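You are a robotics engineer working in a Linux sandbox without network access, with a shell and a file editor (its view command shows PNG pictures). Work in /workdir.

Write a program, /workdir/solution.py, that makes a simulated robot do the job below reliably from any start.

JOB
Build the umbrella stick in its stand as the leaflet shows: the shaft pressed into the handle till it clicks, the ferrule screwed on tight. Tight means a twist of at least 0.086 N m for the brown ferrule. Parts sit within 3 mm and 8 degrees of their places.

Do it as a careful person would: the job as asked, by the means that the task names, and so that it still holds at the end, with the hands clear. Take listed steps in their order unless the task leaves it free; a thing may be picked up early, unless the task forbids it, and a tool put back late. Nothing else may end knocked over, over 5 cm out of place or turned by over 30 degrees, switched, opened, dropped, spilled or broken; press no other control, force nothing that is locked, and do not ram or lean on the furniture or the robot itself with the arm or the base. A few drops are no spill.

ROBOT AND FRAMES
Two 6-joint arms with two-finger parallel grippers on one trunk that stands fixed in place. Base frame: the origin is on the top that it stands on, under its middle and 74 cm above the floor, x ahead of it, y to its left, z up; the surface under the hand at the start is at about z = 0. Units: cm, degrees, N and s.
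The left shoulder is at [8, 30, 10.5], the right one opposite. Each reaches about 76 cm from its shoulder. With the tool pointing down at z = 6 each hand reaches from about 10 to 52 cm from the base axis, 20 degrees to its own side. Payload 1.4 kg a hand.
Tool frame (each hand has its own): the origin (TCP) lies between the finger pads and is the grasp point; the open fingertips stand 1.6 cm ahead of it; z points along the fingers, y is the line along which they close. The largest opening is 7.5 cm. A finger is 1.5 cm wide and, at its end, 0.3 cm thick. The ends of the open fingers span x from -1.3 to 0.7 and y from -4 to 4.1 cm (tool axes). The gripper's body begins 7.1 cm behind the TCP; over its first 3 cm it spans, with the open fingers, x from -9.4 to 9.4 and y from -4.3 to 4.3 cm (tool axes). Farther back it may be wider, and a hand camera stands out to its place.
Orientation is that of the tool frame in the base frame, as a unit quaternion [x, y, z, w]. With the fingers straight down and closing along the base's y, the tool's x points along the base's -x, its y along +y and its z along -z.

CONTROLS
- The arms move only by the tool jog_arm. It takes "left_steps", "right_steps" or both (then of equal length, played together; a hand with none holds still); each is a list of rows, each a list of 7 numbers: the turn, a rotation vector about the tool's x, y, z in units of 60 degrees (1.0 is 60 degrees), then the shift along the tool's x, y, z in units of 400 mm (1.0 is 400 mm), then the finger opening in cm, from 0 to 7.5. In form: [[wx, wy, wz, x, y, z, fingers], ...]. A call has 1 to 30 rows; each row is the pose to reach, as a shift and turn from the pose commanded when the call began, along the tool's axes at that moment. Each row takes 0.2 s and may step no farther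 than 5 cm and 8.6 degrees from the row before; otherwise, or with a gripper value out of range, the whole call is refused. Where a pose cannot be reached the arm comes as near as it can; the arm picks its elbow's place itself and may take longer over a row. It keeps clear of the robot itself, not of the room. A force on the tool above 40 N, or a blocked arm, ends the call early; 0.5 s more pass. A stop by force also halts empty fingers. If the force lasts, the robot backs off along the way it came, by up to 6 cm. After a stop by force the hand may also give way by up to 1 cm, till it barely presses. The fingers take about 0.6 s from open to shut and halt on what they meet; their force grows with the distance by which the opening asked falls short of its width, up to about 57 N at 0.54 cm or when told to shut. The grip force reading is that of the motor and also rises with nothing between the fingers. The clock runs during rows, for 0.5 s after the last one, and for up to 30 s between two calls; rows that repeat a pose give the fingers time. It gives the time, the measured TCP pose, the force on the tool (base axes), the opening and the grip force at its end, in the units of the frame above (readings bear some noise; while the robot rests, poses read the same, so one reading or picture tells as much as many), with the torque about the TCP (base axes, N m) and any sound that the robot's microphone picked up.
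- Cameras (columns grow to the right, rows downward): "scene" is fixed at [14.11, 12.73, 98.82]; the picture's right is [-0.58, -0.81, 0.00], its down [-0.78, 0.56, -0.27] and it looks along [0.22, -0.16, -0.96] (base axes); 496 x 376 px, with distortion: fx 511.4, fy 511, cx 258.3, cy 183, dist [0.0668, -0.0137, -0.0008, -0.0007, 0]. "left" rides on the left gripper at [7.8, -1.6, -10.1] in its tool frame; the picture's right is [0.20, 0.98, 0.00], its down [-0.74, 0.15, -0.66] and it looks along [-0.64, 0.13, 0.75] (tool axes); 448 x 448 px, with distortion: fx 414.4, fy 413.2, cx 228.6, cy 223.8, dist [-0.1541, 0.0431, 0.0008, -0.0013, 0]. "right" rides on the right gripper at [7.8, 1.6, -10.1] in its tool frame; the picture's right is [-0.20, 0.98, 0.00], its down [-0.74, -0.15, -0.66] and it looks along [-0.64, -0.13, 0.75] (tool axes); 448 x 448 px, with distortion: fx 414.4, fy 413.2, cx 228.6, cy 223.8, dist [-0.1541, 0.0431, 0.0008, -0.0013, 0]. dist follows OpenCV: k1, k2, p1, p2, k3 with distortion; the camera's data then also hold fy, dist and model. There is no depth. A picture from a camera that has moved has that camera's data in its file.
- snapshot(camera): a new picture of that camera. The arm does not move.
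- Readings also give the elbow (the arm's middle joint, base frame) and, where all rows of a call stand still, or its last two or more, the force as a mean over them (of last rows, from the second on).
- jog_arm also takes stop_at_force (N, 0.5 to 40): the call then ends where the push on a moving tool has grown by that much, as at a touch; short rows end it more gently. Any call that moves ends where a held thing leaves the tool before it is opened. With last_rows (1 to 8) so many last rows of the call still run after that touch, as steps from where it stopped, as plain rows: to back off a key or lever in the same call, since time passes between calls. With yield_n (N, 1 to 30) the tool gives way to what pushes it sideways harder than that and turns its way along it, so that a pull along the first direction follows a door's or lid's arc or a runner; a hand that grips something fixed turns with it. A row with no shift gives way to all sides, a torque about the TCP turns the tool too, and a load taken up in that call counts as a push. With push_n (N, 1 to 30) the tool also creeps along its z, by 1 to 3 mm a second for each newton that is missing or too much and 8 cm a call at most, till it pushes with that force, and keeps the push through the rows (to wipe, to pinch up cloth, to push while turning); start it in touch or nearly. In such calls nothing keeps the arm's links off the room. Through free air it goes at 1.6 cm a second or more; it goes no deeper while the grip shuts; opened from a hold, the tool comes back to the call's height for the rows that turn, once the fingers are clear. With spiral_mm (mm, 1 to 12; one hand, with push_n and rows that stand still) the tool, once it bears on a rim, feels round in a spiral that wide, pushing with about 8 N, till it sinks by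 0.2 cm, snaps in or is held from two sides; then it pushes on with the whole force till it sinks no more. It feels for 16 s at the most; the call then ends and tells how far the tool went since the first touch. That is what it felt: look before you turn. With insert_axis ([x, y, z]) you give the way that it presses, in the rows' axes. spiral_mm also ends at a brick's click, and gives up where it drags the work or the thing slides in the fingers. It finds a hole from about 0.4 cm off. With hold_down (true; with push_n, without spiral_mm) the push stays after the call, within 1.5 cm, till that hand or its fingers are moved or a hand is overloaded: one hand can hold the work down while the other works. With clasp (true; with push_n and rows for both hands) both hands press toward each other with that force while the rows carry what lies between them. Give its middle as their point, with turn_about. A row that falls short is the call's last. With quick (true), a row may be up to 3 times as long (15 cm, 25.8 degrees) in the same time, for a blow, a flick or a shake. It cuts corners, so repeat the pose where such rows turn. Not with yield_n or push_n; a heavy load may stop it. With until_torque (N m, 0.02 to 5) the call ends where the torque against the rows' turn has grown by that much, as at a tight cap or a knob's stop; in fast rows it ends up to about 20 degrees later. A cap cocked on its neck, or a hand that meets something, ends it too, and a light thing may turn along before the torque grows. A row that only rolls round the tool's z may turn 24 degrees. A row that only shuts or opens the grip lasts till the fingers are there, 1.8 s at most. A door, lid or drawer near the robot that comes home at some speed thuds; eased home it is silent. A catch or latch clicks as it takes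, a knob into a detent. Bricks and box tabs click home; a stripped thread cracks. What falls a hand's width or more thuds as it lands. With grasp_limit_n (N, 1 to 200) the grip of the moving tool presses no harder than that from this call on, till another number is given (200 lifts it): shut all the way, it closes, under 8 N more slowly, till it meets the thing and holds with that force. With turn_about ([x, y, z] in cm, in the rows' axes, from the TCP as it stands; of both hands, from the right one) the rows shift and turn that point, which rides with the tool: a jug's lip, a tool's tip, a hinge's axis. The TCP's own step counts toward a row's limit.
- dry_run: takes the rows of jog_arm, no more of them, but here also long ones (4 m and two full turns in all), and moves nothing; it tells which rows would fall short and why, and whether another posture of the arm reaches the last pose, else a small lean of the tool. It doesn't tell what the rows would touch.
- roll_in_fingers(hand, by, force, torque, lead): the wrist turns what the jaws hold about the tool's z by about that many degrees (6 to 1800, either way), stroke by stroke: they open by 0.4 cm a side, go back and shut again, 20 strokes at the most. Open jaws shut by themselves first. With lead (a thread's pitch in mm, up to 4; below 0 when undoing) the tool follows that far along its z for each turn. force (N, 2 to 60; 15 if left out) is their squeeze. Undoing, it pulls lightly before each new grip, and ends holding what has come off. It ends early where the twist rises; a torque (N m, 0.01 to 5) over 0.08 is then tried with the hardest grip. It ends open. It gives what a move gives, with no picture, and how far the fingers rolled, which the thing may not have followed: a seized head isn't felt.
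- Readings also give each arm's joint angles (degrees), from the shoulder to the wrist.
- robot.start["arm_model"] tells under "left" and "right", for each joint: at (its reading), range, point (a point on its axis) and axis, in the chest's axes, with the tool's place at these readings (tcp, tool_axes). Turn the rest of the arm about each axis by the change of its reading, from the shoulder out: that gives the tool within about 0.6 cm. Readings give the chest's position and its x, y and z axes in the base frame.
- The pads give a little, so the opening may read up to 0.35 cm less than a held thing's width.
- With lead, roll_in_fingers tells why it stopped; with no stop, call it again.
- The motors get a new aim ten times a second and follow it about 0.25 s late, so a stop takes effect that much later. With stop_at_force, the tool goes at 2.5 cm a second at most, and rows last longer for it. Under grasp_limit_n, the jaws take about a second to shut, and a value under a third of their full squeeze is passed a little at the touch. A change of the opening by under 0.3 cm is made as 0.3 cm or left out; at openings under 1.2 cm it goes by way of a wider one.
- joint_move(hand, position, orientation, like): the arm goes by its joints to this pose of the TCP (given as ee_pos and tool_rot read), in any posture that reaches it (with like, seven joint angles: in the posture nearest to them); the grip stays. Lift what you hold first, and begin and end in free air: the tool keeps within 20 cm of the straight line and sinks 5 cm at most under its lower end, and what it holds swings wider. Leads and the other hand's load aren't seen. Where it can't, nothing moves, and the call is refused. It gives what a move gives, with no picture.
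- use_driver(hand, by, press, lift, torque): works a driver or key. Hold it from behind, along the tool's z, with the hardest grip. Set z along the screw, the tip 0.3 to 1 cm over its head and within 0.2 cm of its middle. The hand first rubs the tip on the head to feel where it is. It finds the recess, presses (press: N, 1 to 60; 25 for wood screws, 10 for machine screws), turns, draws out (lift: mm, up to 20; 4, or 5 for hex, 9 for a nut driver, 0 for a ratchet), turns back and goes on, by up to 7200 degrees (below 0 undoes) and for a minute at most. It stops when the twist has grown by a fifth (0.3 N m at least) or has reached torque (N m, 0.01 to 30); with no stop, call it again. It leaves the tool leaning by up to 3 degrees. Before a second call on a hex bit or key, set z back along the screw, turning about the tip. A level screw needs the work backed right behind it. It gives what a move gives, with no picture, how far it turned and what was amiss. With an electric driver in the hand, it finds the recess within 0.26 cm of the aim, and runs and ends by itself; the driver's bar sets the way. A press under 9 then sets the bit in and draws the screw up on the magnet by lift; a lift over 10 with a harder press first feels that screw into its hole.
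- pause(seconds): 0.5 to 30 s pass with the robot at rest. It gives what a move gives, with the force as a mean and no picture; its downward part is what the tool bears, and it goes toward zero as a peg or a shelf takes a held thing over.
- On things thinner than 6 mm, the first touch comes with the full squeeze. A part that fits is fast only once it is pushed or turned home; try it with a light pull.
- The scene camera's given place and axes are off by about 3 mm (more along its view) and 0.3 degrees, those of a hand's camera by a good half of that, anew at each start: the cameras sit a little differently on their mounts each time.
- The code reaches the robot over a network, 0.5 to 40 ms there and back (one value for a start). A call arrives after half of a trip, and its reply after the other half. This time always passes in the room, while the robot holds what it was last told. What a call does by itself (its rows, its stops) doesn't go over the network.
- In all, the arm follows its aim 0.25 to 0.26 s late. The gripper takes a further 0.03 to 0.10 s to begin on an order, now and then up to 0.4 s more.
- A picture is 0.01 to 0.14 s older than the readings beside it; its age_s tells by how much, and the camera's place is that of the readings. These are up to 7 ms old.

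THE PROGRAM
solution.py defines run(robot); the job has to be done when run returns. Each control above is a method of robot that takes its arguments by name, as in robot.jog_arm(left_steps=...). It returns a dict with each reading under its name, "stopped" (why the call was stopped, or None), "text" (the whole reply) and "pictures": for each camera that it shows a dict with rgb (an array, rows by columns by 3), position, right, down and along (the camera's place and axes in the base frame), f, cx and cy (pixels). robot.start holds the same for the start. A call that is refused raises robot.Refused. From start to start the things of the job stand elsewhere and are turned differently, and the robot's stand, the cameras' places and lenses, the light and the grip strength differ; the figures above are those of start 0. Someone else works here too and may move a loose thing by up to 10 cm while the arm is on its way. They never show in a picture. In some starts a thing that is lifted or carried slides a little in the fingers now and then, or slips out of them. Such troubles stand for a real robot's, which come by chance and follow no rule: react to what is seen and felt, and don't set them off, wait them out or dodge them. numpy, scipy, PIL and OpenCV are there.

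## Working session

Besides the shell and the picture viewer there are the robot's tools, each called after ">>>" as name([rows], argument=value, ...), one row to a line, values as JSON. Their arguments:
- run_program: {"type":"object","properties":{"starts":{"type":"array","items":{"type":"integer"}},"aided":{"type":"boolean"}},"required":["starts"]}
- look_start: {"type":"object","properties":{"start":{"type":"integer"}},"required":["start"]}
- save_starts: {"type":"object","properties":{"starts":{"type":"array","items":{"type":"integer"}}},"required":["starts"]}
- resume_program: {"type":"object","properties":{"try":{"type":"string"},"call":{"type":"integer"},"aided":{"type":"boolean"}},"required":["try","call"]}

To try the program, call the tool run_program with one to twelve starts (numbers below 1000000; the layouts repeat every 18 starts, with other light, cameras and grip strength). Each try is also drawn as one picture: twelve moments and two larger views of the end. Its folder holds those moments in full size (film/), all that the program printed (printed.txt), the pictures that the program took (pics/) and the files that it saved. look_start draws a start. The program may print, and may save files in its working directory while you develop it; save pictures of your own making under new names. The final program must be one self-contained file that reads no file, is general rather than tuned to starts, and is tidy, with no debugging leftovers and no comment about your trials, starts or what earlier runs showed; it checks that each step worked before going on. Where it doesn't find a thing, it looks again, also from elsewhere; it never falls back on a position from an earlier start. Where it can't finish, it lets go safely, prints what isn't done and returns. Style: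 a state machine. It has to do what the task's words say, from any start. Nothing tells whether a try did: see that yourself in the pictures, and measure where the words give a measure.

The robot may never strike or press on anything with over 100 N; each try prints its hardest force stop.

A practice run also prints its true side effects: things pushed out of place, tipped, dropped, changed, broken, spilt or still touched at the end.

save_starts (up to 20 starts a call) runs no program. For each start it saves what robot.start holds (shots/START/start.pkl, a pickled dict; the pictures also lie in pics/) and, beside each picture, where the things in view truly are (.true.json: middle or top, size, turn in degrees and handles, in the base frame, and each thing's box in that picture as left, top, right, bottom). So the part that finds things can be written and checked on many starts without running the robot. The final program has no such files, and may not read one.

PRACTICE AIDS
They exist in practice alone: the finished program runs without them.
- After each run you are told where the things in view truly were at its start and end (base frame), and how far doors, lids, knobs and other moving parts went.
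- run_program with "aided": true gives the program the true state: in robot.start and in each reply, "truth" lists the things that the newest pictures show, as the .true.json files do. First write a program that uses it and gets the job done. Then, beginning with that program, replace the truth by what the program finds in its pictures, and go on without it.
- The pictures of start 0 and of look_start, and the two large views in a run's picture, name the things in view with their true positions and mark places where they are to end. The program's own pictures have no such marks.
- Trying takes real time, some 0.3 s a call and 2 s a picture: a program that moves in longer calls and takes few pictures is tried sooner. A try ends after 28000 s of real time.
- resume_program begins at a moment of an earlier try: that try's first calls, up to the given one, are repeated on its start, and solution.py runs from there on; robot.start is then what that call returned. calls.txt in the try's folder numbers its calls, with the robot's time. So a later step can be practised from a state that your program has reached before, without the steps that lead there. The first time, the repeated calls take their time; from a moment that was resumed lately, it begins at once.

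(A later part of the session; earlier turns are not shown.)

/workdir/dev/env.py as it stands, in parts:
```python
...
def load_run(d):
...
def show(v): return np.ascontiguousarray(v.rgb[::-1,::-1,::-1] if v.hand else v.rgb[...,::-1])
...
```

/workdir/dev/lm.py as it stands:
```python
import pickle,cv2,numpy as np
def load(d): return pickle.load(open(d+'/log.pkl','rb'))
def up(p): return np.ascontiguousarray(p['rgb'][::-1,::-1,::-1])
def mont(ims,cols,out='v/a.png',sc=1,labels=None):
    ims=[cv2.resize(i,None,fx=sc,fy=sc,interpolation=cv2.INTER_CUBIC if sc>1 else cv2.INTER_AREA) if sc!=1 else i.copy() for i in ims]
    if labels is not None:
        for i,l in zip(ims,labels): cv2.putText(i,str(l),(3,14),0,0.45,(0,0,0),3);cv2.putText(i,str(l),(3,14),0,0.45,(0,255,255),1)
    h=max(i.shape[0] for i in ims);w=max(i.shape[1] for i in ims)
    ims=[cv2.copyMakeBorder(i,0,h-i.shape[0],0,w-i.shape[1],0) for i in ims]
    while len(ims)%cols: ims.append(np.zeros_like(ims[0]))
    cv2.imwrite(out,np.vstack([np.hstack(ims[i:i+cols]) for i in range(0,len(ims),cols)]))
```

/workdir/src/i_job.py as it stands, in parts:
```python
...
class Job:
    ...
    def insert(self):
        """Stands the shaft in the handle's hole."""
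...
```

```bash
cd /workdir && cat src/c_motion.py
```

```text
# ------------------------------------------------------------------------------ arms in motion

OPEN = 7.5
TRAVEL_FLOOR = 6.0
FRICTION = np.array([0.35, 1.0, 0.85, 1.0, 0.65, 0.7])        # degrees that a moving joint trails its aim
STIFFNESS = np.array([1.4, 1.4, 1.4, 0.16, 0.16, 0.16])       # N m per degree between aim and joint
BREAKAWAY = np.array([0.55, 1.45, 1.2, 1.3, 0.9, 1.05])       # smallest pulse that moves a resting joint

FINGER_BALLS = np.array([(x, radius, z, radius) for z, radius, xs in (
    (1.38, 0.22, (-0.35, 0.1, 0.5)), (0.7, 0.27, (-0.9, -0.25, 0.45)), (0.0, 0.33, (-1.5, -0.6, 0.4)),
    (-1.0, 0.5, (-2.3, -1.0, 0.25)), (-2.2, 0.7, (-3.2, -1.6, 0.0)), (-3.6, 0.95, (-4.4, -2.3, -0.2)),
    (-5.8, 1.3, (-8.3, -6.3, -4.3, -2.3, -0.5))) for x in xs])
BODY_BALLS = np.array(
    [(x, y, -8.0, 1.25) for x in (-8.6, -6.5, -4.4, -2.3, -0.3) for y in (-3.2, -1.1, 1.1, 3.2)]
    + [(-4.4, 0, z, 3.2) for z in (-11, -14, -17, -20)] + [(-8.3, 0, -9.8, 1.7), (-8.4, 0, -16.6, 3.4)])
CAMERA_BALLS = np.array([(x, 0.2 * x, -12 + 0.08 * x, 0.8) for x in (0, 1.7, 3.4, 5.1, 6.8)]
                        + [(8.7, 1.8, -11.1, 1.6)])


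class Arm:
    """What is known of one arm: its readings, its aim, its friction and what it holds."""

    def __init__(self, hand, start):
        self.hand = hand
        self.chain, self.nominal = Chain(hand, start), Chain(hand, start)
        self.slack = np.zeros(6)
        self.lag = np.array([-FRICTION, FRICTION])
        self.pulse = np.array([BREAKAWAY, BREAKAWAY])
        self.grip = OPEN
        self.load = None
        self.q = None
        self.read(start)
        self.aim = self.q.copy()
        self.mount = inverse(self.nominal.frames(self.q)[0]) @ View(start["pictures"][hand]).pose

    def read(self, reply):
        """Takes the motor angles from a reply, sharpened by the finer readings of the tool's pose."""
        q = np.delete(np.array(reply[self.hand + "_joint angles"], float), 2)
        tool = self.nominal.frames(q)[0]
        rotation = Rotation.from_quat(reply[self.hand + "_tool_rot"]).as_matrix()
        miss = np.r_[reply[self.hand + "_ee_pos"] - tool[:3, 3], turn_of(rotation @ tool[:3, :3].T), np.zeros(6)]
        weight = 1 / np.repeat([0.008, 0.06, 0.035, 0.035], 3)
        system = np.vstack([self.nominal.twists(q, tool[:3, 3]), np.eye(6)])
        q += np.linalg.lstsq(system * weight[:, None], miss * weight, rcond=None)[0]
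        if self.q is not None:
            self.slack = np.clip(self.slack - (q - self.q), -PLAY, PLAY)
        self.q = q
        self.opening = reply[self.hand + "_grip_width"]
        self.force, self.torque = (np.array(reply[self.hand + key], float) for key in ("_force", "_torque"))

    @property
    def links(self):
        return self.chain.links(self.q) + self.slack

    @property
    def tool(self):
        return self.chain.frames(self.links)[0]

    @property
    def rest(self):
        """The aim, relative to the joints, at which friction holds them best."""
        return self.lag.mean(0)

    def rows(self, aims, grips):
        start = inverse(self.chain.frames(self.aim)[0])
        steps = [start @ tool for tool in self.chain.frames(np.array(aims))[0]]
        return [[*map(float, turn_of(s[:3, :3]) / 60), *map(float, s[:3, 3] / 40), float(grip)]
                for s, grip in zip(steps, grips)]

    def balls(self, motors, opening=None, load=True):
        """Centres (n, m, 3) and radii (m) of balls that cover the arm; the finger balls come first."""
        motors = np.atleast_2d(motors)
        tools, p, _ = self.chain.frames(motors + self.chain.links(motors[0]) - motors[0])
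        finger = FINGER_BALLS + [0, (self.opening if opening is None else opening) / 2, 0, 0]
        local = [finger, finger * [1, -1, 1, 1], BODY_BALLS, CAMERA_BALLS * [1, self.chain.side, 1, 1]]
        if load and self.load is not None:
            covering = self.load.shape.balls
            local.append(np.c_[carry(self.load.place, covering[:, :3]), covering[:, 3]])
        local = np.vstack(local)
        centres = local[:, :3] @ tools[:, :3, :3].transpose(0, 2, 1) + tools[:, None, :3, 3]
        links = [p[:, j] + share * (p[:, j + 1] - p[:, j]) for j in (1, 2) for share in (0.25, 0.5, 0.75, 1.0)]
        return np.concatenate([centres, np.stack(links, 1)], 1), np.r_[local[:, 3], 4.5, 4.5, 4.5, 6, 4.5, 4.5, 4.5, 4.5]


def prism(place, half=(0.0, 0.0), radius=0.0, top=0.0):
    """An upright obstacle: a rectangle with rounded corners that reaches up to a height."""
    return [place[0, 3], place[1, 3], *unit(place[:2, 0] + 1e-9), *half, radius, top]


def prism_distance(points, prisms):
    """Distances (..., k) of points from upright obstacles; below zero inside."""
    x, y, c, s, half_x, half_y, radius, top = np.asarray(prisms, float).T
    dx, dy = points[..., :1] - x, points[..., 1:2] - y
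    u, v = abs(c * dx + s * dy) - half_x, abs(c * dy - s * dx) - half_y
    side = np.hypot(np.maximum(u, 0), np.maximum(v, 0)) + np.minimum(np.maximum(u, v), 0) - radius
    over = points[..., 2:] - top
    return np.hypot(np.maximum(side, 0), np.maximum(over, 0)) + np.minimum(np.maximum(side, over), 0)


class Rig:
    """Both arms, moved through a room whose obstacles are known."""

    def __init__(self, robot):
        self.robot = robot
        self.left, self.right = self.arms = [Arm(hand, robot.start) for hand in ("left", "right")]
        self.obstacles = {"robot": [prism(pose(), radius=6, top=8), prism(pose(), radius=3, top=100)]
                          + [prism(pose(arm.chain.base), radius=5.0, top=15) for arm in self.arms]
                          + [prism(pose(arm.chain.base), (3.8, 10), top=0.6) for arm in self.arms]}
        self.wall, self.scene_error = None, np.eye(4)
        self.heard, self.tints, self.spacing = "", {}, 2.0
        self.random = np.random.default_rng(0)

    def other(self, arm):
        return self.right if arm is self.left else self.left

    # -- talking to the robot

    def take(self, reply):
        for arm in self.arms:
            arm.read(reply)
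        self.heard += " ".join(line for line in reply["text"].splitlines() if "sound" in line or "heard" in line)
        self.note(reply)  #DBG
        return reply

    def send(self, arm, aims, grips=None, **options):
        """Plays a list of motor aims, one row each."""
        grips = [arm.grip] * len(aims) if grips is None else grips
        aims, rows = np.clip(aims, arm.chain.low + 0.3, arm.chain.high - 0.3), []
        for before, aim, grip in zip([arm.aim, *aims], aims, grips):
            a, b = arm.chain.frames([before, aim])[0]
            pieces = int(max(norm(b[:3, 3] - a[:3, 3]) / 4.7, norm(turn_of(b[:3, :3] @ a[:3, :3].T)) / 8.2)) + 1
            rows += [(between, grip) for between in np.linspace(before, aim, pieces + 1)[1:]]
        aims, grips = zip(*rows)
        for first in range(0, len(aims), 30):
            part = slice(first, first + 30)
            try:
                reply = self.robot.jog_arm(**{arm.hand + "_steps": arm.rows(aims[part], grips[part])}, **options)
            except self.robot.Refused as refusal:
                raise Trouble(f"a move was refused: {refusal}")
            self.take(reply)
            arm.aim, arm.grip = np.array(aims[part][-1]), grips[part][-1]
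            AIMS[self.calls] = arm.hand, arm.aim.copy(), options  #DBG
            if reply["stopped"] or "out of reach" in reply["text"]:
                self.spacing += 0.8 * ("other arm" in reply["text"])
                self.regain(arm)
                raise Trouble(f"a move ended early: {reply['stopped'] or 'out of reach'}")

    def regain(self, arm):
        """After a move that ended early, makes the aim known again by setting it to where the arm is."""
        arm.aim = arm.q.copy()
        tool = arm.nominal.frames(arm.aim)[0]
        try:
            self.take(self.robot.joint_move(hand=arm.hand, position=tool[:3, 3].tolist(),
                                            orientation=Rotation.from_matrix(tool[:3, :3]).as_quat().tolist()))
        except self.robot.Refused:
            pass

    def snapshot(self, arm=None):
        camera = arm.hand if arm else "scene"
        reply = self.robot.snapshot(camera=camera)
        self.truth = reply.get("truth")  #DBG
        picture = reply["pictures"][camera]
        view = View(picture)
        view.arm, view.tint = arm, self.tints.get(camera, view.tint)
        view.tools = {a.hand: a.tool for a in self.arms}
        view.openings = {a.hand: a.opening for a in self.arms}
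        if arm:
            view.motors, view.slack = arm.q.copy(), arm.slack.copy()
            view.pose = arm.tool @ arm.mount
        else:
            view.pose = self.scene_error @ view.pose
        self.keep(view, picture)  #DBG
        return view

    # -- moving against friction

    def follow(self, arm, path, speed=2.0, learn=True, **options):
        """Runs along a path of motor angles at `speed` cm a row, with the aim ahead by each joint's friction."""
        path = np.vstack([arm.q, path])
        dense = np.vstack([np.linspace(a, b, int(abs(b - a).max()) + 2) for a, b in zip(path, path[1:])])
        changes = np.diff(arm.chain.frames(dense)[0], axis=0)
        steps = np.max([norm(changes[:, :3, 3], axis=1), 0.55 * deg(norm(changes[:, :3, :3], axis=(1, 2))) / np.sqrt(2),
                        0.5 * norm(np.diff(dense, axis=0), axis=1)], 0)
        length = np.r_[0, np.cumsum(steps)]
        count = int(length[-1] / speed) + 3
        pace = np.minimum(np.minimum(np.arange(count), np.arange(count)[::-1] * 0.7) + 0.6, 2.0)
        while length[-1] * pace.max() / pace.sum() > speed * 1.1:
            pace = np.insert(pace, pace.argmax(), pace.max())
        marks = np.r_[0, np.cumsum(pace)] / pace.sum() * length[-1]
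        points = np.array([np.interp(marks, length, joint) for joint in dense.T]).T
        drift, aims, furthest = np.zeros(6), [], points[0]
        for point in points[1:]:
            drift = np.where(abs(point - furthest) > 0.12, np.sign(point - furthest), drift)
            furthest = np.where((point - furthest) * drift > 0, point, furthest)
            aims.append(point + np.select([drift < 0, drift > 0], arm.lag, arm.rest))
        self.send(arm, aims + aims[-1:], **options)
        if learn:
            for j in np.flatnonzero(abs(points[-1] - points[max(-6, -len(points))]) > 1.0):
                way = int(drift[j] > 0)
                trailing = np.clip((arm.aim[j] - arm.q[j]) * drift[j], -0.3, 2.0) * drift[j]
                arm.lag[way, j] += 0.25 * (trailing - arm.lag[way, j])

    def straight(self, arm, goal, start=None):
        """Motor angles along the straight line to a tool pose, or None if some lie out of reach."""
        start = arm.chain.tool(arm.q) if start is None else start
        count = int(max(norm(goal[:3, 3] - start[:3, 3]), norm(turn_of(goal[:3, :3] @ start[:3, :3].T)) / 5)) + 1
        path = [arm.chain.motors(blend(start, goal, (k + 1) / count), 0.3) for k in range(count)]
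        return None if any(q is None for q in path) else np.array(path)

    def slide(self, arm, goal, speed=0.8, **options):
        path = self.straight(arm, goal)
        if path is None:
            raise Trouble("a straight move is out of reach")
        self.follow(arm, path, speed, **options)

    def nudge(self, arm, change):
        """Moves resting joints by fractions of a degree: a short pulse of the aim breaks them loose."""
        way, joints = (change > 0).astype(int), np.arange(6)
        size, before, slack = np.minimum(abs(change), 0.6), arm.q, arm.slack
        kick = np.sign(change) * (arm.pulse[way, joints] + 1.3 * size)
        landing = before + arm.rest + change
        self.send(arm, [np.where(size > 0, landing + kick - np.sign(change) * size, landing), landing])
        gone = (arm.q - before) * np.sign(change)
        arm.slack = np.where(abs(arm.q - before) > 0.15, -0.3 * PLAY * np.sign(arm.q - before), slack)
        NUDGES.append((arm.hand, before, change, kick, arm.rest, arm.q - before))  #DBG
        adjust = np.select([gone < 0.35 * abs(change), gone > 1.5 * abs(change) + 0.05], [0.14, -0.2], 0.0)
        arm.pulse[way, joints] = np.clip(arm.pulse[way, joints] + adjust * (size > 0), 0.4 * BREAKAWAY, 1.8 * BREAKAWAY)

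    def settle(self, arm, goal, point=(0, 0, 0), within=(0.1, 0.1, 1.5, 2.0), course=UP, tries=12):
        """Nudges the tool until a point of it lies as at the goal pose. Returns the miss in tolerances.

        `within` allows a miss beside a course, in height, in tilt and in heading.
        """
        gauge = np.diag(1 / np.repeat(within, (2, 1, 2, 1)))
        gauge[:2, 2] = -course[:2] / course[2] / within[0]
        ease = np.array([0.12, 0.2, 0.25, 0.5, 0.6, 0.7])
        for attempt in range(tries + 1):
            tool = arm.tool
            miss = gauge @ np.r_[carry(goal, point) - carry(tool, point), turn_of(goal[:3, :3] @ tool[:3, :3].T)]
            worst = max(norm(miss[:2]), abs(miss[2]), norm(miss[3:5]), abs(miss[5]))
            if worst <= 1 or attempt == tries:
                self.log("settle", attempt, worst.round(1)) if worst > 1 or attempt > 7 else None  #DBG
                return worst
            system = gauge @ arm.chain.twists(arm.links, carry(tool, point))
            change = np.zeros(6)
            for count in range(1, 7):
                options = []
                for joints in map(list, itertools.combinations(range(6), count)):
                    a = system[:, joints]
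                    step = np.linalg.solve(a.T @ a + np.diag(0.01 / ease[joints] ** 2), a.T @ miss)
                    options.append((norm(miss - a @ step) + 0.1 * norm(step / ease[joints]), joints, step))
                cost, joints, step = min(options, key=lambda option: option[0])
                if norm(miss - system[:, joints] @ step) < 0.7 or count == 6:
                    change[joints] = step
                    break
            if abs(change).max() > 1.2:
                self.follow(arm, [arm.q + change], 0.5)
            else:
                self.nudge(arm, change)

    def set_grip(self, arm, opening, **options):
        self.send(arm, [arm.q + arm.rest] * 3, [opening] * 3, **options)

    def squeeze(self, arm, newtons):
        self.set_grip(arm, 0.0, grasp_limit_n=newtons)
        self.set_grip(arm, 0.0)

    def clicked(self):
        return "snap" in self.heard or "click" in self.heard

    # -- keeping clear

    def gaps(self, arm, motors, skip=(), opening=None, load=True, partner=None):
        """For each set of motor angles: the arm's smallest gap to anything else, and its height over the table."""
        centres, radii = arm.balls(motors, opening, load)
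        prisms = [p for name, group in self.obstacles.items() if name not in skip for p in group]
        reach = prism_distance(centres, prisms)
        reach[:, -8:, 2:4] = np.inf
        gaps = reach.min(-1)
        if self.wall is not None:
            frame, half_width = self.wall
            local = carry(inverse(frame), centres)
            gaps = np.minimum(gaps, np.maximum(local[..., 2], abs(local[..., 0]) - half_width))
        other = self.other(arm)
        theirs, their_radii = other.balls(other.q if partner is None else partner)
        squares = (centres ** 2).sum(-1)[..., None] + (theirs[0] ** 2).sum(-1) - 2 * centres @ theirs[0].T
        between = np.sqrt(np.maximum(squares, 0)) - radii[:, None] - their_radii
        wrist = arm.chain.frames(np.atleast_2d(motors))[1]
        unfolded = norm(wrist[:, 4] - wrist[:, 1], axis=1) - 17.5
        return (np.min([(gaps - radii).min(1), between.min((1, 2)) - self.spacing, unfolded], 0),
                (centres[..., 2] - radii).min(1))

    def clearance(self, arm, motors, floor=0.0, **options):
        gaps, heights = self.gaps(arm, motors, **options)
        return min(gaps.min(), heights.min() - floor)

    def route(self, arm, goal, margin=2.0):
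        """A path of motor angles to the goal that keeps clear of everything, or None."""
        ends = np.array(self.gaps(arm, [arm.q, goal]))[..., None]

        def free(a, b):
            line = np.linspace(a, b, int(abs(b - a).max() / 1.5) + 2)
            away = np.array([abs(line - end).max(1) for end in (arm.q, goal)])
            need = np.minimum([[margin], [TRAVEL_FLOOR + margin]], (ends - 0.3 + [[[0.08]], [[0.15]]] * away).min(1))
            return np.all(np.array(self.gaps(arm, line)) >= need)

        if free(arm.q, goal):
            return [goal]
        low, high = arm.chain.low + 3, arm.chain.high - 3
        trees = [[[arm.q]], [[goal]]]
        for attempt in range(400):
            mine, theirs = trees[attempt % 2], trees[1 - attempt % 2]
            branch = mine[0 if attempt < 40 else self.random.integers(len(mine))]
            share = self.random.uniform(0, 0.6)
            point = branch[-1] + share * (theirs[0][0] - branch[-1])
            point += self.random.normal(size=6) * [10, 14, 14, 14, 4, 4] * self.random.uniform(0.4, 1.4) + [0, -10, 3, -3, 0, 0]
            point = np.clip(point, low, high)
            if not free(branch[-1], point):
                continue
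            mine.append(branch + [point])
            for end in sorted(theirs, key=lambda b: abs(b[-1] - point).max())[:3]:
                if free(point, end[-1]):
                    path = mine[-1] + end[::-1] if attempt % 2 == 0 else end + mine[-1][::-1]
                    for _ in range(3):
                        for k in range(1, len(path) - 1):
                            nearer = 0.65 * path[k] + 0.175 * (path[k - 1] + path[k + 1])
                            if free(path[k - 1], nearer) and free(nearer, path[k + 1]):
                                path[k] = nearer
                    return path[1:]
        return None

    def travel(self, arm, goal):
        """Goes through free air to a set of motor angles; if the robot refuses one way, takes a wider one."""
        for margin in (2.0, 3.5, 5.0):
            path = None if goal is None else self.route(arm, goal, margin) or self.route(arm, goal, 1.0)
            if path is None:
                break
            try:
                return self.follow(arm, path, 3.2) if abs(goal - arm.q).max() > 1 else None
            except Trouble as trouble:
                self.log("TRAVEL", trouble, np.array(path))  #DBG
                if "reach" not in str(trouble):
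                    raise
        raise Trouble("there is no free way for the arm")
```

```bash
cd /workdir && cat src/f_find.py; cat dev/env.py
```

```text
# -------------------------------------------------------------------------------- finding things

# A shade is (log red/green, log green/blue, log brightness); a colour is a list of ranges of shades.
TABLE = np.array([0.29, 0.33, 4.62])
GREY = [((-0.08, -0.06, 4.3), (0.15, 0.19, 6.0))]
BLACK = [((-0.1, -0.1, 2.0), (0.18, 0.19, 4.5)), ((0.1, 0.05, 2.0), (0.35, 0.34, 3.7))]
PINE = [((0.1, 0.36, 4.5), (0.25, 0.62, 6.0))]
COLOURS = {"stand": [((-0.08, -0.06, 4.5), (0.12, 0.14, 6.0))], "board": PINE, "holder": PINE,
           "handle": [((-0.8, -0.8, 3.0), (-0.15, -0.18, 5.4))], "shaft": [((-0.1, -0.1, 2.0), (0.4, 0.6, 6.0))],
           "cup": [((0.12, 0.75, 3.3), (0.42, 2.5, 5.4))], "spring": GREY, "runner": BLACK, "sleeve": GREY, "notch": BLACK,
           "washer": [((-0.8, 0.15, 3.2), (-0.12, 0.7, 5.2))], "rosette": [((0.7, -0.1, 3.3), (1.6, 0.4, 5.3))],
           "table": [((0.22, 0.2, 3.6), (0.42, 0.44, 4.85))], "cap": GREY, "ferrule": [((0.45, 0.38, 3.0), (0.75, 0.85, 4.7))],
           "fingers": [((-0.1, -0.1, 2.0), (0.35, 0.34, 4.7))]}
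SURE = 0.6
VIEW_DOUBT = np.repeat([0.06, 0.1], 3)
WORK_AREA = np.array([[4.0, -38.0], [60.0, 42.0]])


@functools.lru_cache(6)
def shades(view):
    logs = np.log(cv2.GaussianBlur(view.rgb.astype(np.float32), (0, 0), 1.0 if view.arm else 0.4) + 8)
    return np.dstack([logs[..., 0] - logs[..., 1], logs[..., 1] - logs[..., 2], logs.mean(2)])


def table_tint(views):
    """A camera's colour cast, from the wood of the table."""
    grid = np.mgrid[8:48, -22:25, 0:1].reshape(3, -1).T
    wood = np.vstack([sample(shades(view), view.project(grid[in_sight(view, grid)])) for view in views])
    wood = wood[wood[:, 0] > np.percentile(wood[:, 0], 40)]
    return np.clip(np.median(wood, 0) - TABLE, [-0.12, -0.12, -0.3], [0.12, 0.12, 0.3])


@functools.lru_cache(8)
def layers(view, name):
    """A picture's shades, and as a fourth layer how well each pixel has a thing's colour, from 0 to 1."""
    image = shades(view) - view.tint.astype(np.float32)
    beyond = [np.sum((np.maximum(np.maximum(low - image, image - high), 0) / np.float32([0.06, 0.07, 0.25])) ** 2, 2)
              for low, high in np.float32(COLOURS[name])]
    return np.dstack([image, 1 / (1 + np.min(beyond, 0)) ** 2])


def looks(view, thing):
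    """The layers by which a thing is known; a spring in the fingers goes by its ribs."""
    if thing.name == "spring" and thing.holder:
        return ribbing(view, thing)[..., None] * np.float32([0.25, 0, 0, 1])
    return layers(view, thing.name)


def all_round(edges, normals):
    """The mean of some edges' strengths (..., n), lessened where one side of the outline has none."""
    sides = np.maximum(normals @ circle(1, 0, 6)[:, :2].T - 0.3, 0)
    return np.sqrt(edges.mean(-1) * np.exp(np.log((edges @ sides + 0.4) / (sides.sum(0) + 1)).mean(-1)))


def colour_chart(view, thing, reach, screens):
    """How well a thing's outline and colour fit a picture at shifts of up to `reach` pixels, and the chart's step."""
    place, step = thing.seen_at(view), np.clip(reach / 14, 0.6, 2.2)
    eye = carry(inverse(place), view.eye)
    size = thing.shape.radius * view.focal[0] / norm(eye - thing.shape.middle)
    points, pixels, normals, rim = contour(view, thing, screens, np.clip(size / 7, 1.0, 8.0))
    skin = carry(place, thing.shape.skin(eye, 30))
    skin = view.project(skin[in_sight(view, skin, screens)])
    if rim.sum() < 8 or len(skin) < 4:
        return None
    gap = 2.2 if view.arm else 1.3
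    beside = carry(inverse(place) @ view.pose, 300 * view.rays(pixels + gap * normals))
    outer = np.flatnonzero(rim & ~blocked(eye, beside, thing.shape.quads))
    outer = outer[::len(outer) // 120 + 1]
    if len(outer) < 8:
        return None
    image, line = looks(view, thing), np.arange(-int(reach / step) - 1, int(reach / step) + 2) * step
    shifts = np.stack(np.meshgrid(line, line), -1)[:, :, None]
    inner, out = (sample(image, shifts + (pixels + way * gap * normals)[outer]) for way in (-1, 1))
    contrast = np.sum(((inner - out)[..., :3] / np.float32((0.1, 0.12, 0.3))) ** 2, -1)
    edges = contrast / (contrast + 1) * (0.25 + 0.75 * inner[..., 3])
    if thing.name != "shaft":
        edges *= 1 - 0.4 * out[..., 3]
    filling = np.sqrt(sample(image, shifts + skin)[..., 3].mean(-1))
    return all_round(edges, normals[outer]) * filling * (1 - np.exp(-len(outer) / 8)), step


@functools.lru_cache(4)
def edge_layers(view):
    """How clearly an edge runs through each pixel, for each of twelve directions across it."""
    dx, dy, grain = gradients(view)
    xx, xy, yy = (np.einsum("ijk,ijk->ij", a, b) for a, b in ((dx, dx), (dx, dy), (dy, dy)))
    ways = np.float32(circle(1, 0, 24)[:12, :2])
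    across, found = [np.sqrt(abs(c * c * xx + 2 * c * s * xy + s * s * yy)) for c, s in ways], []
    for k, way in enumerate(np.round(1.2 * ways).astype(int)):
        clean = np.maximum(across[k] - 0.8 * across[k - 6] - np.float32(grain), 0)
        clean *= across[k] >= np.maximum(np.roll(across[k], way, (1, 0)), np.roll(across[k], -way, (1, 0)))
        found.append(cv2.GaussianBlur(cv2.dilate(clean / (clean + np.float32(4 * grain)), None), (0, 0), 0.7))
    return np.array(found)


def edge_chart(view, thing, reach, screens):
    """How well a thing's edges lie on a picture's at shifts of up to `reach` pixels, and the chart's step."""
    _, pixels, normals, _ = contour(view, thing, screens, 4.0)
    if len(pixels) < 10:
        return None
    edges, size = edge_layers(view), (2 * int(reach) + 3,) * 2
    ways = np.round(deg(np.arctan2(normals[:, 1], normals[:, 0])) / 15).astype(int) % 12
    patches = [cv2.getRectSubPix(edges[way], size, tuple(pixel)) for way, pixel in zip(ways, pixels)]
    return all_round(np.dstack(patches), normals), 1.0


def locate(views, thing, reach, screens=(), charting=colour_chart):
    """Shifts a thing, by up to `reach` along each axis, to where the pictures show it best.

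    Returns its score there, from 0 to 1, and the views that had it in sight.
    """
    pitch, most = (0.04, 22) if charting is edge_chart else (0.06, 14 if min(reach) else 24)
    counts = [0 if r == 0 else int(np.clip(r / pitch, 3, most)) for r in reach]
    grid = np.stack(np.meshgrid(*[np.linspace(-1, 1, 2 * n + 1) for n in counts]), -1).reshape(-1, 3)
    scores, used = np.zeros(len(grid)), []
    for view in views:
        middle = carry(thing.seen_at(view), thing.shape.middle)
        if (middle - view.eye) @ view.pose[:3, 2] < 5:
            continue
        shifts = view.project(middle + grid * reach @ thing.frame(view)[:3, :3].T) - view.project(middle)
        chart, step = charting(view, thing, abs(shifts).max(), screens) or (None, None)
        if chart is not None:
            scores += sample(chart.astype(np.float32), shifts / step + len(chart) // 2)
            used.append(view)
    if not used:
        return 0.0, used
    best = np.argmax(scores * (1 - 0.06 * np.sum((grid * np.sign(reach)) ** 2, 1)))
    thing.place = moved(thing.place, grid[best] * reach)
    return scores[best] / len(used), used


def align(view, hand):
    """Shifts a watching camera so that it shows the fingers of the other hand where they are."""
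    tool, opening = view.tools[hand], view.openings.pop(hand)
    fingers = Thing("fingers", tool, shape=Shape(*finger_lofts(opening, 0.0, FINGER[2:])))
    if locate([view], fingers, (0.9, 0.9, 0.9))[0] > 0.25:
        locate([view], fingers, (0.16, 0.16, 0.16), charting=edge_chart)
        view.correct(np.r_[(tool - fingers.place)[:3, 3], 0, 0, 0])
    view.openings[hand] = opening


def track(views, held, target, reach):
    """Finds a held part and its target in the pictures of the holding hand and of a watching one.

    The part may have slid or turned in the fingers. Returns how well the edges of both were found.
    """
    align(views[1], held.holder.hand)
    locate(views, target, (reach, reach, 0.3), [held], edge_chart)
    charting, options = colour_chart if held.name == "spring" else edge_chart, []
    slides, step = [(1.1, 0, 0.06), (1.0, 0, 0.3), (0.92, 0, 1.0)], np.clip(30 / held.shape.height, 2.5, 7.5)
    for weight, tilt, span in slides + [(0.88, count * step, 1.0) for count in (-1, 1, -2, 2, -3, 3)]:
        if tilt and (held.name == "spring" or max(option[0] for option in options) > SURE + 0.05):
            break
        option = held.at(moved(held.place, rotation=spin(1, tilt), about=np.zeros(3)))
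        score = locate(views, option, (span, min(span, 0.12), span), [target], charting)[0]
        if span > 0.3:
            score = locate(views, option, (0.3, 0.12, 0.3), [target], charting)[0]
        options.append((weight * score, tilt, option.place))
    _, tilt, held.place = max(options, key=lambda option: option[0])
    turning = 3.0 if tilt else 0.3 if held.name == "spring" else 1.0
    support = fit(views, {held: [0.12, 0.05, 0.12, 0.5, turning, 1.0], target: [0.15, 0.15, 0.1, 0.4, 0.4, 1.0],
                          views[1]: 2 * VIEW_DOUBT}, spreads=(2.0, 1.4, 1.0, 0.8))
    support["options"] = np.array([o[0] for o in options])  #DBG
    return support


def is_tall(name):
    return SHAPES[name].height > 1.5 * SHAPES[name].radius


def tilt_of(thing):
    return angle_between(thing.place[:3, 2], UP)


def middle_of(thing):
    return carry(thing.place, thing.shape.middle)


def postures(name, upright=False):
    """Turns in which a thing may be met, each with how likely it is."""
    yaws = {"stand": range(0, 180, 10), "board": range(0, 180, 8),
            "handle": range(0, 90, 22)}.get(name, [0])
    turns = [(spin(2, yaw), 1.0) for yaw in yaws]
    if not upright:
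        tall = is_tall(name)
        turns += [(spin(2, yaw) @ spin(1, 90 if tall else 48), 0.9) for yaw in range(0, 360, 20 if tall else 30)]
    return turns


def resting(name, view, pixel, rotation, support):
    """A thing with its middle at a pixel and its lowest point on whatever supports it there."""
    shape, level = SHAPES[name], 0.6
    rise = -((shape.points - shape.middle) @ rotation[2]).min()
    for _ in range(2):
        level = support(name, view.on_level([pixel], level + rise)[0])
    return Thing(name, pose(view.on_level([pixel], level + rise)[0] - rotation @ shape.middle, rotation))


def shadowed(view, points, balls):
    """Which points a camera cannot see for some balls."""
    centres, radii = balls
    sights, lengths = unit(points - view.eye), norm(points - view.eye, axis=-1)
    along = sights @ (centres - view.eye).T
    return np.any((norm(centres - view.eye, axis=1) ** 2 - along ** 2 < radii ** 2) & (along < lengths[..., None]), -1)


def blobs(view, name, allowed, count):
    """Pixels in the middle of patches that have a thing's colour and size, the clearest first."""
    shape, ((x0, y0), (x1, y1)) = SHAPES[name], WORK_AREA
    grid = np.mgrid[x0:x1:0.2, y0:y1:0.2, 0:1].transpose(1, 2, 3, 0)[:, :, 0] + UP * (0.5 + shape.height / 2)
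    pixels = view.project(grid)
    chart, size = sample(layers(view, name), pixels)[..., 3] * view.inside(pixels), 3 * shape.radius
    core = cv2.GaussianBlur(chart, (0, 0), size)
    around = [np.roll(core, step, (0, 1)) for step in np.round(circle(3.2 * size, 0, 8)[:, :2]).astype(int)]
    strength = core - (np.sort(around, 0)[-2] if size < 8 else 0)
    peaks = np.argwhere((strength == cv2.dilate(strength, np.ones((int(size) * 4 + 1,) * 2))) & (strength > 0.01))
    peaks = peaks[allowed(grid[tuple(peaks.T)]) & view.inside(pixels[tuple(peaks.T)])] if len(peaks) else peaks
    return [pixels[i, j] for i, j in sorted(peaks, key=lambda peak: -strength[tuple(peak)])[:count]]


def spill(view, thing):
    """The share of a brightly coloured thing's surroundings that has its colour as well."""
    if thing.name not in ("handle", "cup", "washer", "rosette"):
        return 0.0
    pixels, ways = view.project(carry(thing.place, thing.shape.points)), circle(1, 0, 24)[:, :2]
    centre, gap = pixels.mean(0), 0.5 * view.focal[0] / norm(middle_of(thing) - view.eye) + 1
    return sample(layers(view, thing.name), centre + ways * (((pixels - centre) @ ways.T).max(0) + gap)[:, None])[:, 3].mean()


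def hunt(view, name, allowed, support, upright=False, count=8):
    """The places in a picture that look most like a thing, best first, with their scores."""
    found, reach = [], 0.5 + 0.25 * SHAPES[name].radius
    for pixel in blobs(view, name, allowed, count):
        options = [(resting(name, view, pixel, rotation, support), weight) for rotation, weight in postures(name, upright)]
        options = [(weight * locate([view], thing, (reach, reach, 0))[0], thing) for thing, weight in options]
        score, thing = max(options, key=lambda option: option[0])
        found.append((score * (1 - spill(view, thing)) ** 2, thing))
    return sorted(found, key=lambda option: -option[0])


def roughness(view, thing):
    """How much fine pattern a picture shows on the wall of a tube."""
    place, shape = thing.seen_at(view), thing.shape
    eye = carry(inverse(place), view.eye)
    wall = np.vstack([circle(shape.radius, z) for z in np.linspace(0.2, 0.7, 8) * shape.height])
    wall = wall[unit(wall[:, :2]) @ unit(eye[:2]) > 0.6]
    grey = np.log(view.rgb.astype(np.float32).mean(2) + 30)
    detail = cv2.GaussianBlur(grey, (0, 0), 0.7) - cv2.GaussianBlur(grey, (0, 0), 1.6)
    return np.median(abs(sample(detail, view.project(carry(place, wall)))))


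def examine(views, name, point, support, screens=()):
    """The pose in which a part that rests near a point best explains some pictures, and its score."""
    shape, options, results = SHAPES[name], [], []
    for rotation, weight in postures(name):
        if weight < 1 and max(option[0] for option in options) > SURE + 0.1:
            break
        rise = -((shape.points - shape.middle) @ rotation[2]).min()
        thing = Thing(name, pose([*point[:2], support(name, point) + rise + 0.1] - rotation @ shape.middle, rotation))
        options.append((weight * locate(views, thing, (1.4, 1.4, 0.35), screens)[0], weight, thing))
    cameras = {view: VIEW_DOUBT for view in views}
    for _, weight, thing in sorted(options, key=lambda option: -option[0])[:4]:
        tilt = 1e-3 if weight == 1 and is_tall(name) or name == "notch" else 12
        found = fit(views, {thing: [0.3, 0.3, 0.15, tilt, tilt, 12], **cameras}, screens, keep=False)
        if tilt > 1 and tilt_of(thing) < (20 if is_tall(name) else 6):
            thing.place = moved(thing.place, rotation=swing(thing.place[:3, 2], UP), about=middle_of(thing))
        scores = [locate([view], thing.at(thing.place), (0.08, 0.08, 0.08), screens) for view in views]
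        score = np.mean([score for score, used in scores if used] or 0)
        results.append((np.sqrt(weight) * score * (0.3 + np.mean([share for share, _ in found.values()])), score, thing))
    _, score, thing = max(results, key=lambda result: result[0])
    if name in ("spring", "sleeve"):
        ribbed = np.clip(np.mean([roughness(view, thing) for view in views]) / 0.012 - 0.9, 0, 1)
        score *= 0.4 + 0.6 * (ribbed if name == "spring" else 1 - ribbed)
    return score * (1 - np.mean([spill(view, thing) for view in views])) ** 3, thing
import pickle,json,sys,os,glob,time
import numpy as np,cv2
sys.path.insert(0,'/workdir/dev')
from lm import mont
def source(names=None):
    fs=sorted(glob.glob('/workdir/src/*.py'))
    return [f for f in fs if 'y_debug' not in f and 'z_' not in f]
G=globals()
for f in source(): exec(compile(open(f).read(),f,'exec'),G)
Rig.log=lambda self,*a:print(*a)
Rig.note=lambda *a:None
Rig.keep=lambda *a:None
np.set_printoptions(precision=2,suppress=True,linewidth=170)
class FakeArm:
    def __init__(s,h): s.hand=h
ARMS={h:FakeArm(h) for h in('left','right')}
NAMES=dict(handle='square blue handle',cup='yellow tip cup',spring='buffer spring',runner='slim runner',sleeve='white stop sleeve',notch='top notch',washer='green felt washer',rosette='red rosette',cap='silver top cap',shaft='short shaft',ferrule='brown ferrule')
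def true_thing(T,n):
    t=T[NAMES[n]];return Thing(n,pose([*t['centre'][:2],t['foot_top_z'][0]],spin(2,t['yaw'])))
def overlay(v,things,size=420,centre=None,half=None,screens=(),gam=.7,dots=True):
    C=[contour(v,t,[o for o in (*things,*screens) if o is not t],3.5) for t in things]
    px=v.project(carry(things[0].seen_at(v),things[0].shape.points))
    c=(px.min(0)+px.max(0))/2 if centre is None else v.project(centre);h=half or max(np.ptp(px,axis=0).max()*.62,14);k=size/(2*h)*(-1 if v.hand else 1)
    M=np.array([[k,0,size/2-k*c[0]],[0,k,size/2-k*c[1]]]);im=cv2.warpAffine(np.ascontiguousarray(v.rgb[...,::-1]),M,(size,size),flags=cv2.INTER_CUBIC);im=(255*(im/255.)**gam).astype(np.uint8)
    if dots:
      for P,p,n,rim in C:
        for a,r in zip(p*k+M[:,2],rim): cv2.circle(im,tuple((a*16).astype(int)),16,(0,255,0) if r else (255,0,255),-1,cv2.LINE_AA,4)
    return im
def load_run(d):
    d=glob.glob(f'/workdir/runs/{d}*')[0] if not d.startswith('/') else d
    start,V,extra=pickle.load(open(d+'/views.pkl','rb'));out=[]
    for i,r in enumerate(V):
        v=View(dict(r['pic'],rgb=cv2.imdecode(r['jpg'],1)));v.given=v.pose.copy();v.pose=r['pose'].copy();v.tag=r['tag'];v.hand=r['hand'];v.arms=r['arms'];v.index=i;v.call=r['call'];v.rec=r
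        v.tools={h:a['tool'].copy() for h,a in r['arms'].items()};v.openings={h:a['opening'] for h,a in r['arms'].items()};v.arm=ARMS.get(v.hand)
        if v.hand: v.opening=r['arms'][v.hand]['opening'];v.motors=r['arms'][v.hand]['q'];v.slack=r['arms'][v.hand]['slack']
        out.append(v)
    return start,out,extra
def show(v): return np.ascontiguousarray(v.rgb[::-1,::-1,::-1] if v.hand else v.rgb[...,::-1])
def section(v,c,half=2.2,z0=-.5,z1=6,ppc=70,grid=True):
    """picture resampled on the vertical plane through c facing the camera"""
    c=np.array(c,float);d=unit(np.r_[(c-v.eye)[:2],0]);r=np.cross(d,UP)
    U,Z=np.meshgrid(np.arange(-half,half,1/ppc),np.arange(z1,z0,-1/ppc))
    P=np.r_[c[:2],0]+U[...,None]*r+Z[...,None]*UP;px=v.project(P).astype(np.float32)
    im=cv2.remap(v.rgb[...,::-1].copy(),px[...,0],px[...,1],cv2.INTER_LANCZOS4)
    im=(255*(im/255.)**.65).astype(np.uint8)
    if grid:
        for z in np.arange(np.ceil(z0*2)/2,z1,.5):
            y=int((z1-z)*ppc)
            for u in np.arange(np.ceil(-half*2)/2,half,.5): cv2.circle(im,(int((u+half)*ppc),y),1,(255,255,0),-1)
            if z%1==0: cv2.putText(im,'%d'%z,(0,y+4),0,.4,(255,255,0),1)
    return im
def recal(start,V,**kw):
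    arms=[Arm(h,start) for h in('left','right')];A={a.hand:a for a in arms};C=[v for v in V if v.tag=='cal']
    for v in V:
        if v.hand:
            v.arm=A[v.hand]
            if v.arm.mount is None: v.arm.mount=v.arms[v.hand]['mount']
    return arms,C
def repose(arms,V):
    for v in V:
        v.tools={a.hand:a.chain.frames(a.chain.links(v.arms[a.hand]['q'])+v.arms[a.hand]['slack'])[0] for a in arms}
        if v.hand: v.pose=v.tools[v.hand]@v.arm.mount
def procr(A,B):
    a,b=A.mean(0),B.mean(0);R=Rotation.align_vectors(B-b,A-a)[0].as_matrix();return pose(b-R@a,R)
def load_shot(n):
    s=pickle.load(open(f'/workdir/shots/{n}/start.pkl','rb'));T={t['name']:t for t in json.load(open(f'/workdir/shots/{n}/pics/000_scene.true.json'))['things']}
    v=View(s['pictures']['scene']);v.hand=None;arms=[Arm(h,s) for h in('left','right')];v.tools={a.hand:a.tool for a in arms};v.openings={a.hand:7.5 for a in arms}
    return s,v,T
SHOTS=sorted(int(d) for d in os.listdir('/workdir/shots'))
def prepared(d):
    s,V,T=load_run(d);T=T.get('T',T);arms,C=recal(s,V);fn=f'/tmp/{d}.pairs'
    if not os.path.exists(fn): pickle.dump(match_views(C),open(fn,'wb'))
    spots=adjust_arms(arms,C,pickle.load(open(fn,'rb')))
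    for h in (None,'left','right'):
        t=table_tint([v for v in V if v.hand==h][:9])
        for v in V:
            if v.hand==h: v.tint=t*[1,1,h is None]
    ok=lambda p:(p[:,0]<50)&(abs(p[:,1])<32)
    fx=[hunt(V[0],'stand',ok,True,0,3)[0][1]]+[t for _,t in hunt(V[0],'board',ok,True,0,3)[:2]]
    for t in fx: fit(V[:1],{t:[1,1,1e-3,1e-3,1e-3,5]})
    ch=level_arms(arms,C,fx);repose(arms,V)
    return s,V,T,arms,fx,ch,carry(ch,spots)
def trued(d):
    """run with views aligned to truth by the parts"""
    s,V,T=load_run(d);T=T.get('T',T);arms,C=recal(s,V);fn=f'/tmp/{d}.pairs'
    if not os.path.exists(fn): pickle.dump(match_views(C),open(fn,'wb'))
    adjust_arms(arms,C,pickle.load(open(fn,'rb')));repose(arms,V)
    for h in (None,'left','right'):
        t=table_tint([v for v in V if v.hand==h][:9])
        for v in V:
            if v.hand==h: v.tint=t*[1,1,h is None]
    P=[];Q=[]
    for n in('handle','cup','washer','rosette','cap','sleeve','ferrule'):
        t=true_thing(T,n);p0=t.place[:3,3].copy();U=[v for v in V if v.hand and norm(v.eye-p0)<38]
        sc,U=locate(U,t,(1.3,1.3,1.3))
        if len(U)>2 and sc>.4: fit(U,{t:[1,1,1,.01,.01,5]});P.append(t.place[:3,3]);Q.append(p0)
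    M=procr(np.array(P),np.array(Q))
    for a in arms: a.chain.base,a.chain.footing=carry(M,a.chain.base),M[:3,:3]
    repose(arms,V);return s,V,T,arms,M
def top(v,c,z,half,ppc,yaw=0,stepg=1):
    X,Y=np.meshgrid(np.arange(half,-half,-1/ppc),np.arange(half,-half,-1/ppc),indexing='ij');P=np.stack([X,Y,0*X+z],-1)@spin(2,yaw).T+[c[0],c[1],0];px=v.project(P).astype(np.float32)
    im=cv2.remap(v.rgb[...,::-1].copy(),px[...,0],px[...,1],cv2.INTER_CUBIC)
    for x in np.arange(-int(half),half,stepg):
        for y in np.arange(-int(half),half,stepg): cv2.circle(im,(int((half-y)*ppc),int((half-x)*ppc)),2 if x==y==0 else 1,(0,0,255),-1)
    return im
def load_survey(d):
    s,V,X=load_run(d)
    for i,(p,t,tint) in X.get('poses',{}).items(): V[i].pose,V[i].tools,V[i].tint=p,t,tint
    class R: start=s
    rig=Rig(R);b=Bench(rig);rig.wall=X.get('wall')
    for k,(n,p) in X.get('things',{}).items(): b.note(k,Thing(n,p))
    b.views=[v for v in V if v.hand];b.scenes=[v for v in V if not v.hand]
    for v in b.scenes:
        for a in rig.arms: a.q=v.arms[a.hand]['q']
        v.balls=[b.covering(a) for a in rig.arms]
    return b,V,X

def resurvey(d):
    """offline: calibration and finding on the stored pictures"""
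    s,V,X=load_run(d)
    class R: start=s
    rig=Rig(R);b=Bench(rig);A={a.hand:a for a in rig.arms};b.scenes=[v for v in V if not v.hand and v.tag=='']
    for v in b.scenes:
        v.pose=v.given
        for a in rig.arms: a.q=v.arms[a.hand]['q']
        v.balls=[b.covering(a) for a in rig.arms]
    H=[v for v in V if v.hand and v.tag in('cal','look')]
    for v in H: v.arm=A[v.hand]
    b.find_fixtures();b.views=[v for v in H if v.tag=='cal'];b.park=lambda *a:None;b.vantage=lambda *a,**k:(0,None);b.look=lambda *a,**k:False
    G['calibration_tour']=lambda *a:[];b.calibrate();later=[v for v in H if v.tag!='cal'];repose(rig.arms,later)
    for v in later: v.tint=rig.tints[v.hand]
    b.views+=later;return b,V,X
def report(b,T):
    N=[n for n in NAMES if n in b.things and NAMES[n] in T];P=np.array([T[NAMES[n]]['centre'] for n in N]);Q=np.array([middle_of(b.things[n]) for n in N]);g=norm(P-Q,axis=1)<3.5
    M=procr(Q[g],P[g]);print('RESULT frame',turn_of(M[:3,:3]),*['%s %s %d/%d'%(n[:4],(10*(carry(M,q)-p)).round().astype(int),angle_between(b.things[n].place[:3,2],UP),T[NAMES[n]]['tilt']) for n,p,q in zip(N,P,Q)],'MISSING',[n for n in NAMES if n not in b.things])
class _U(pickle.Unpickler):
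    def find_class(s,m,n): return G[n] if n in G and m.split('.')[0] not in('numpy','collections','builtins','copyreg') else super().find_class(m,n)
def load_job(d,pat='PICK_handle'):
    """job at a checkpoint, with the survey's pictures posed as the run had them"""
    s,V,X=load_run(d);f=sorted(glob.glob(glob.glob(f'/workdir/runs/{d}*')[0]+f'/ck_*{pat}*'))[0];job=_U(open(f,'rb')).load()[0];rig,b=job.rig,job.bench;A={a.hand:a for a in rig.arms}
    W=[v for v in V if v.call<=rig.calls]
    for v in W:
        v.arm=A.get(v.hand);v.tint=rig.tints[v.hand or 'scene']
    repose(rig.arms,W);b.views=[v for v in W if v.hand];b.scenes=[v for v in W if not v.hand];q=[a.q for a in rig.arms]
    for v in b.scenes:
        v.pose=rig.scene_error@v.given
        for a in rig.arms: a.q=v.arms[a.hand]['q']
        v.balls=[b.covering(a) for a in rig.arms]
    for a,x in zip(rig.arms,q): a.q=x
    for t in b.things.values(): t.shape=SHAPES[t.name]
    return job,s,V,X
```

View /workdir/runs/018_start66/film.png

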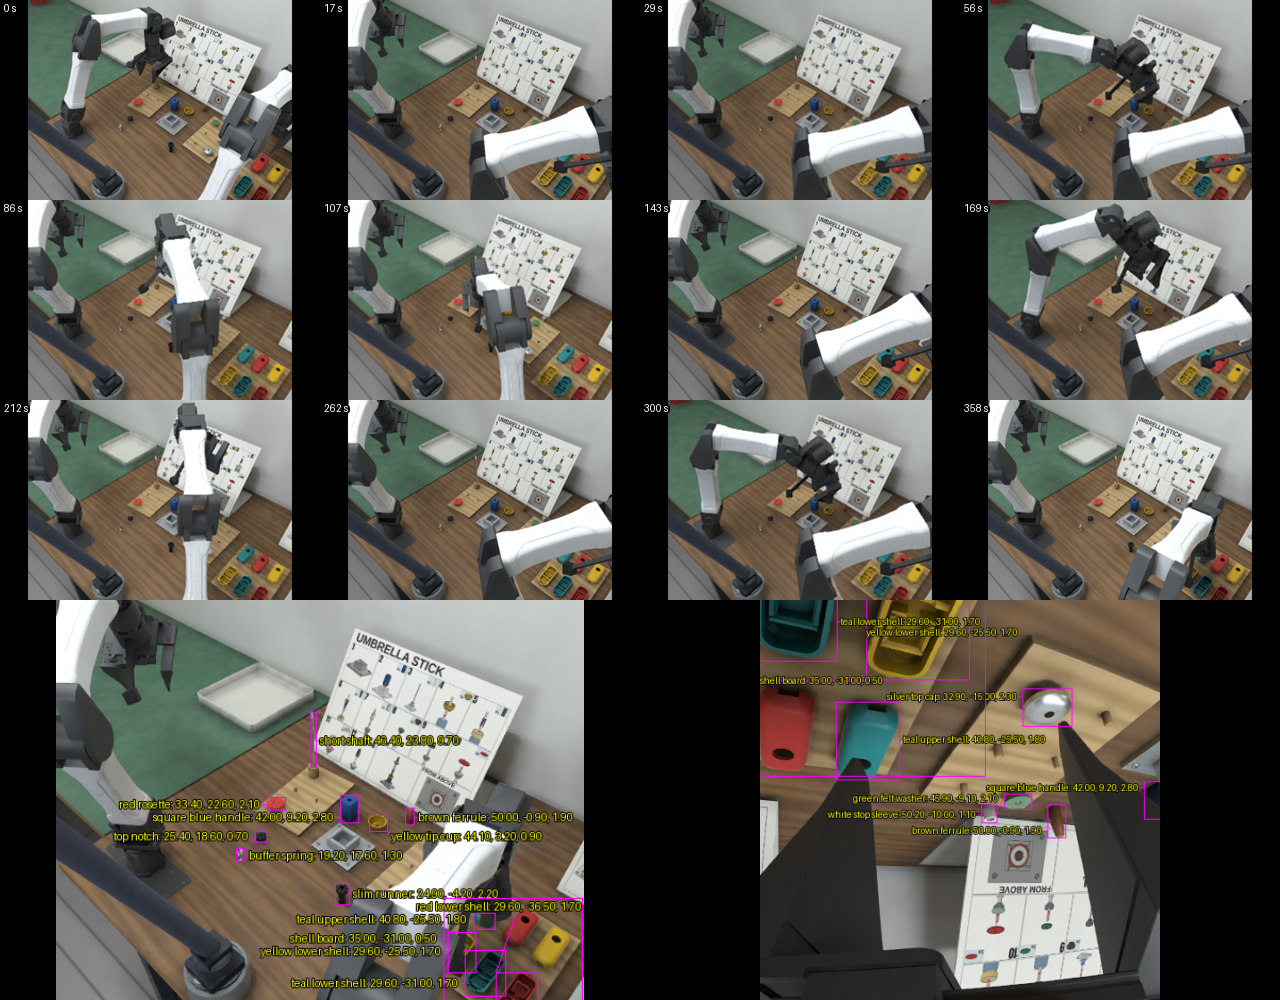

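```bash
cd /workdir && cat > /tmp/a.py <<'E'
import sys;sys.path.insert(0,'/workdir/dev')
from env import *
ims=[]
for d in ('018_start66','018_start70'):
    s,V,X=load_run(d)
    S=[v for v in V if not v.hand]
    print(d,len(S),[v.call for v in S], list(X.keys()))
    for v in S[:2]:
        ims.append(cv2.resize(show(v),None,fx=1.6,fy=1.6,interpolation=cv2.INTER_CUBIC))
cv2.imwrite('/workdir/v/a.png',np.vstack([np.hstack(ims[:2]),np.hstack(ims[2:4])]))
E
python /tmp/a.py; head -30 runs/018_start70/log.txt | cut -c1-220
```

```text
018_start66 6 [7, 9, 61, 63, 113, 115] ['nudges', 'fits', 'states', 'aims']
018_start70 3 [7, 8, 650] ['nudges', 'fits', 'states', 'aims']
[0 0s] == WAKE None
[7 16s] fixture stand 0.82 [29.72 -0.2   0.  ]
[7 16s] fixture board 0.4 [23.9  11.99  0.  ]
[7 16s] fixture board 0.14 [ 29.24 -13.78   0.  ]
[7 16s] TROUBLE the board is not to be seen 
[7 16s] == RECOVER None
[7 16s] == WAKE None
[8 16s] fixture stand 0.81 [29.72 -0.2   0.  ]
[8 16s] fixture board 0.41 [23.9  11.99  0.  ]
[8 16s] fixture board 0.15 [ 29.1  -13.87   0.  ]
[8 16s] == SURVEY None
[53 105s] calibrated 22 8362 [array([-0.05,  0.04, -0.09, -1.44,  0.2 ,  0.46]), array([-0.23,  0.34, -0.69, -1.12, -0.41, -0.42])] [ 0.17 -0.93  0.  ] [array([30.5 , -0.46]), array([24.79, 11.99]), array([ 29.94, -14.08
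[53 105s] holder [0.31 0.1  0.1  0.1 ]
[56 127s] holder [30.74 15.98  0.9 ] 2 0.27 [ 0.    0.   -0.07] [0. 0. 0.]
[56 127s] hints handle [(0.85, array([30., 30.]))]
[60 135s]   verify handle [30.05 29.97  2.8 ] 2 0.77 [29.92 29.93  2.59] [-0. -0.  1.]
[60 135s] hints rosette [(0.91, array([18., 14.])), (0.35, array([ 39., -37.])), (0.33, array([ 35., -37.]))]
[60 135s]   verify rosette [17.93 13.99  2.05] 3 0.86 [17.84 13.93  2.06] [0. 0. 1.]
[60 135s] hints washer [(0.82, array([ 36., -11.])), (0.2, array([ 38., -32.])), (0.19, array([ 23., -35.])), (0.17, array([ 33., -30.])), (0.16, array([ 26., -35.]))]
[60 135s]   verify washer [ 36.37 -10.9    2.05] 2 0.88 [ 36.27 -10.97   2.2 ] [ 0. -0.  1.]
[60 135s] hints cup [(0.61, array([ 11., -13.])), (0.34, array([ 23., -30.]))]
[64 146s]   verify cup [ 11.33 -13.47   1.57] 2 0.86 [ 11.35 -13.95   0.97] [-0. -0.  1.]
[64 146s] hints ferrule [(0.47, array([ 33., -24.]))]
[66 150s]   verify ferrule [ 33.05 -23.89   1.9 ] 2 0.5 [ 33.2  -23.97   1.85] [-0. -0.  1.]
[66 150s] hints cap [(0.64, array([ 23., -17.])), (0.4, array([ 50., -37.])), (0.3, array([ 17., -22.])), (0.24, array([ 57., -38.])), (0.23, array([43., -4.])), (0.16, array([21., 26.]))]
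[68 154s]   verify cap [ 23.49 -17.26   2.32] 2 0.72 [ 23.57 -17.43   2.42] [ 0.   -0.19  0.98]
[68 154s] hints runner [(0.72, array([29., -4.])), (0.46, array([20., 25.])), (0.22, array([6., 1.])), (0.21, array([27.,  5.])), (0.19, array([ 27., -39.])), (0.18, array([42., -4.]))]
[68 154s]   verify runner [29.1 -3.7  3. ] 2 0.54 [29.17 -3.83  2.89] [-0. -0.  1.]
[70 162s]   verify runner [20.49 25.23  2.2 ] 2 0.31 [19.64 25.64  1.05] [ 0.97  0.01 -0.25]
[70 162s] hints notch [(0.61, array([21., 26.])), (0.31, array([42., -4.])), (0.2, array([27.,  5.])), (0.19, array([6., 1.])), (0.13, array([46., 41.])), (0.13, array([59., 42.]))]
```

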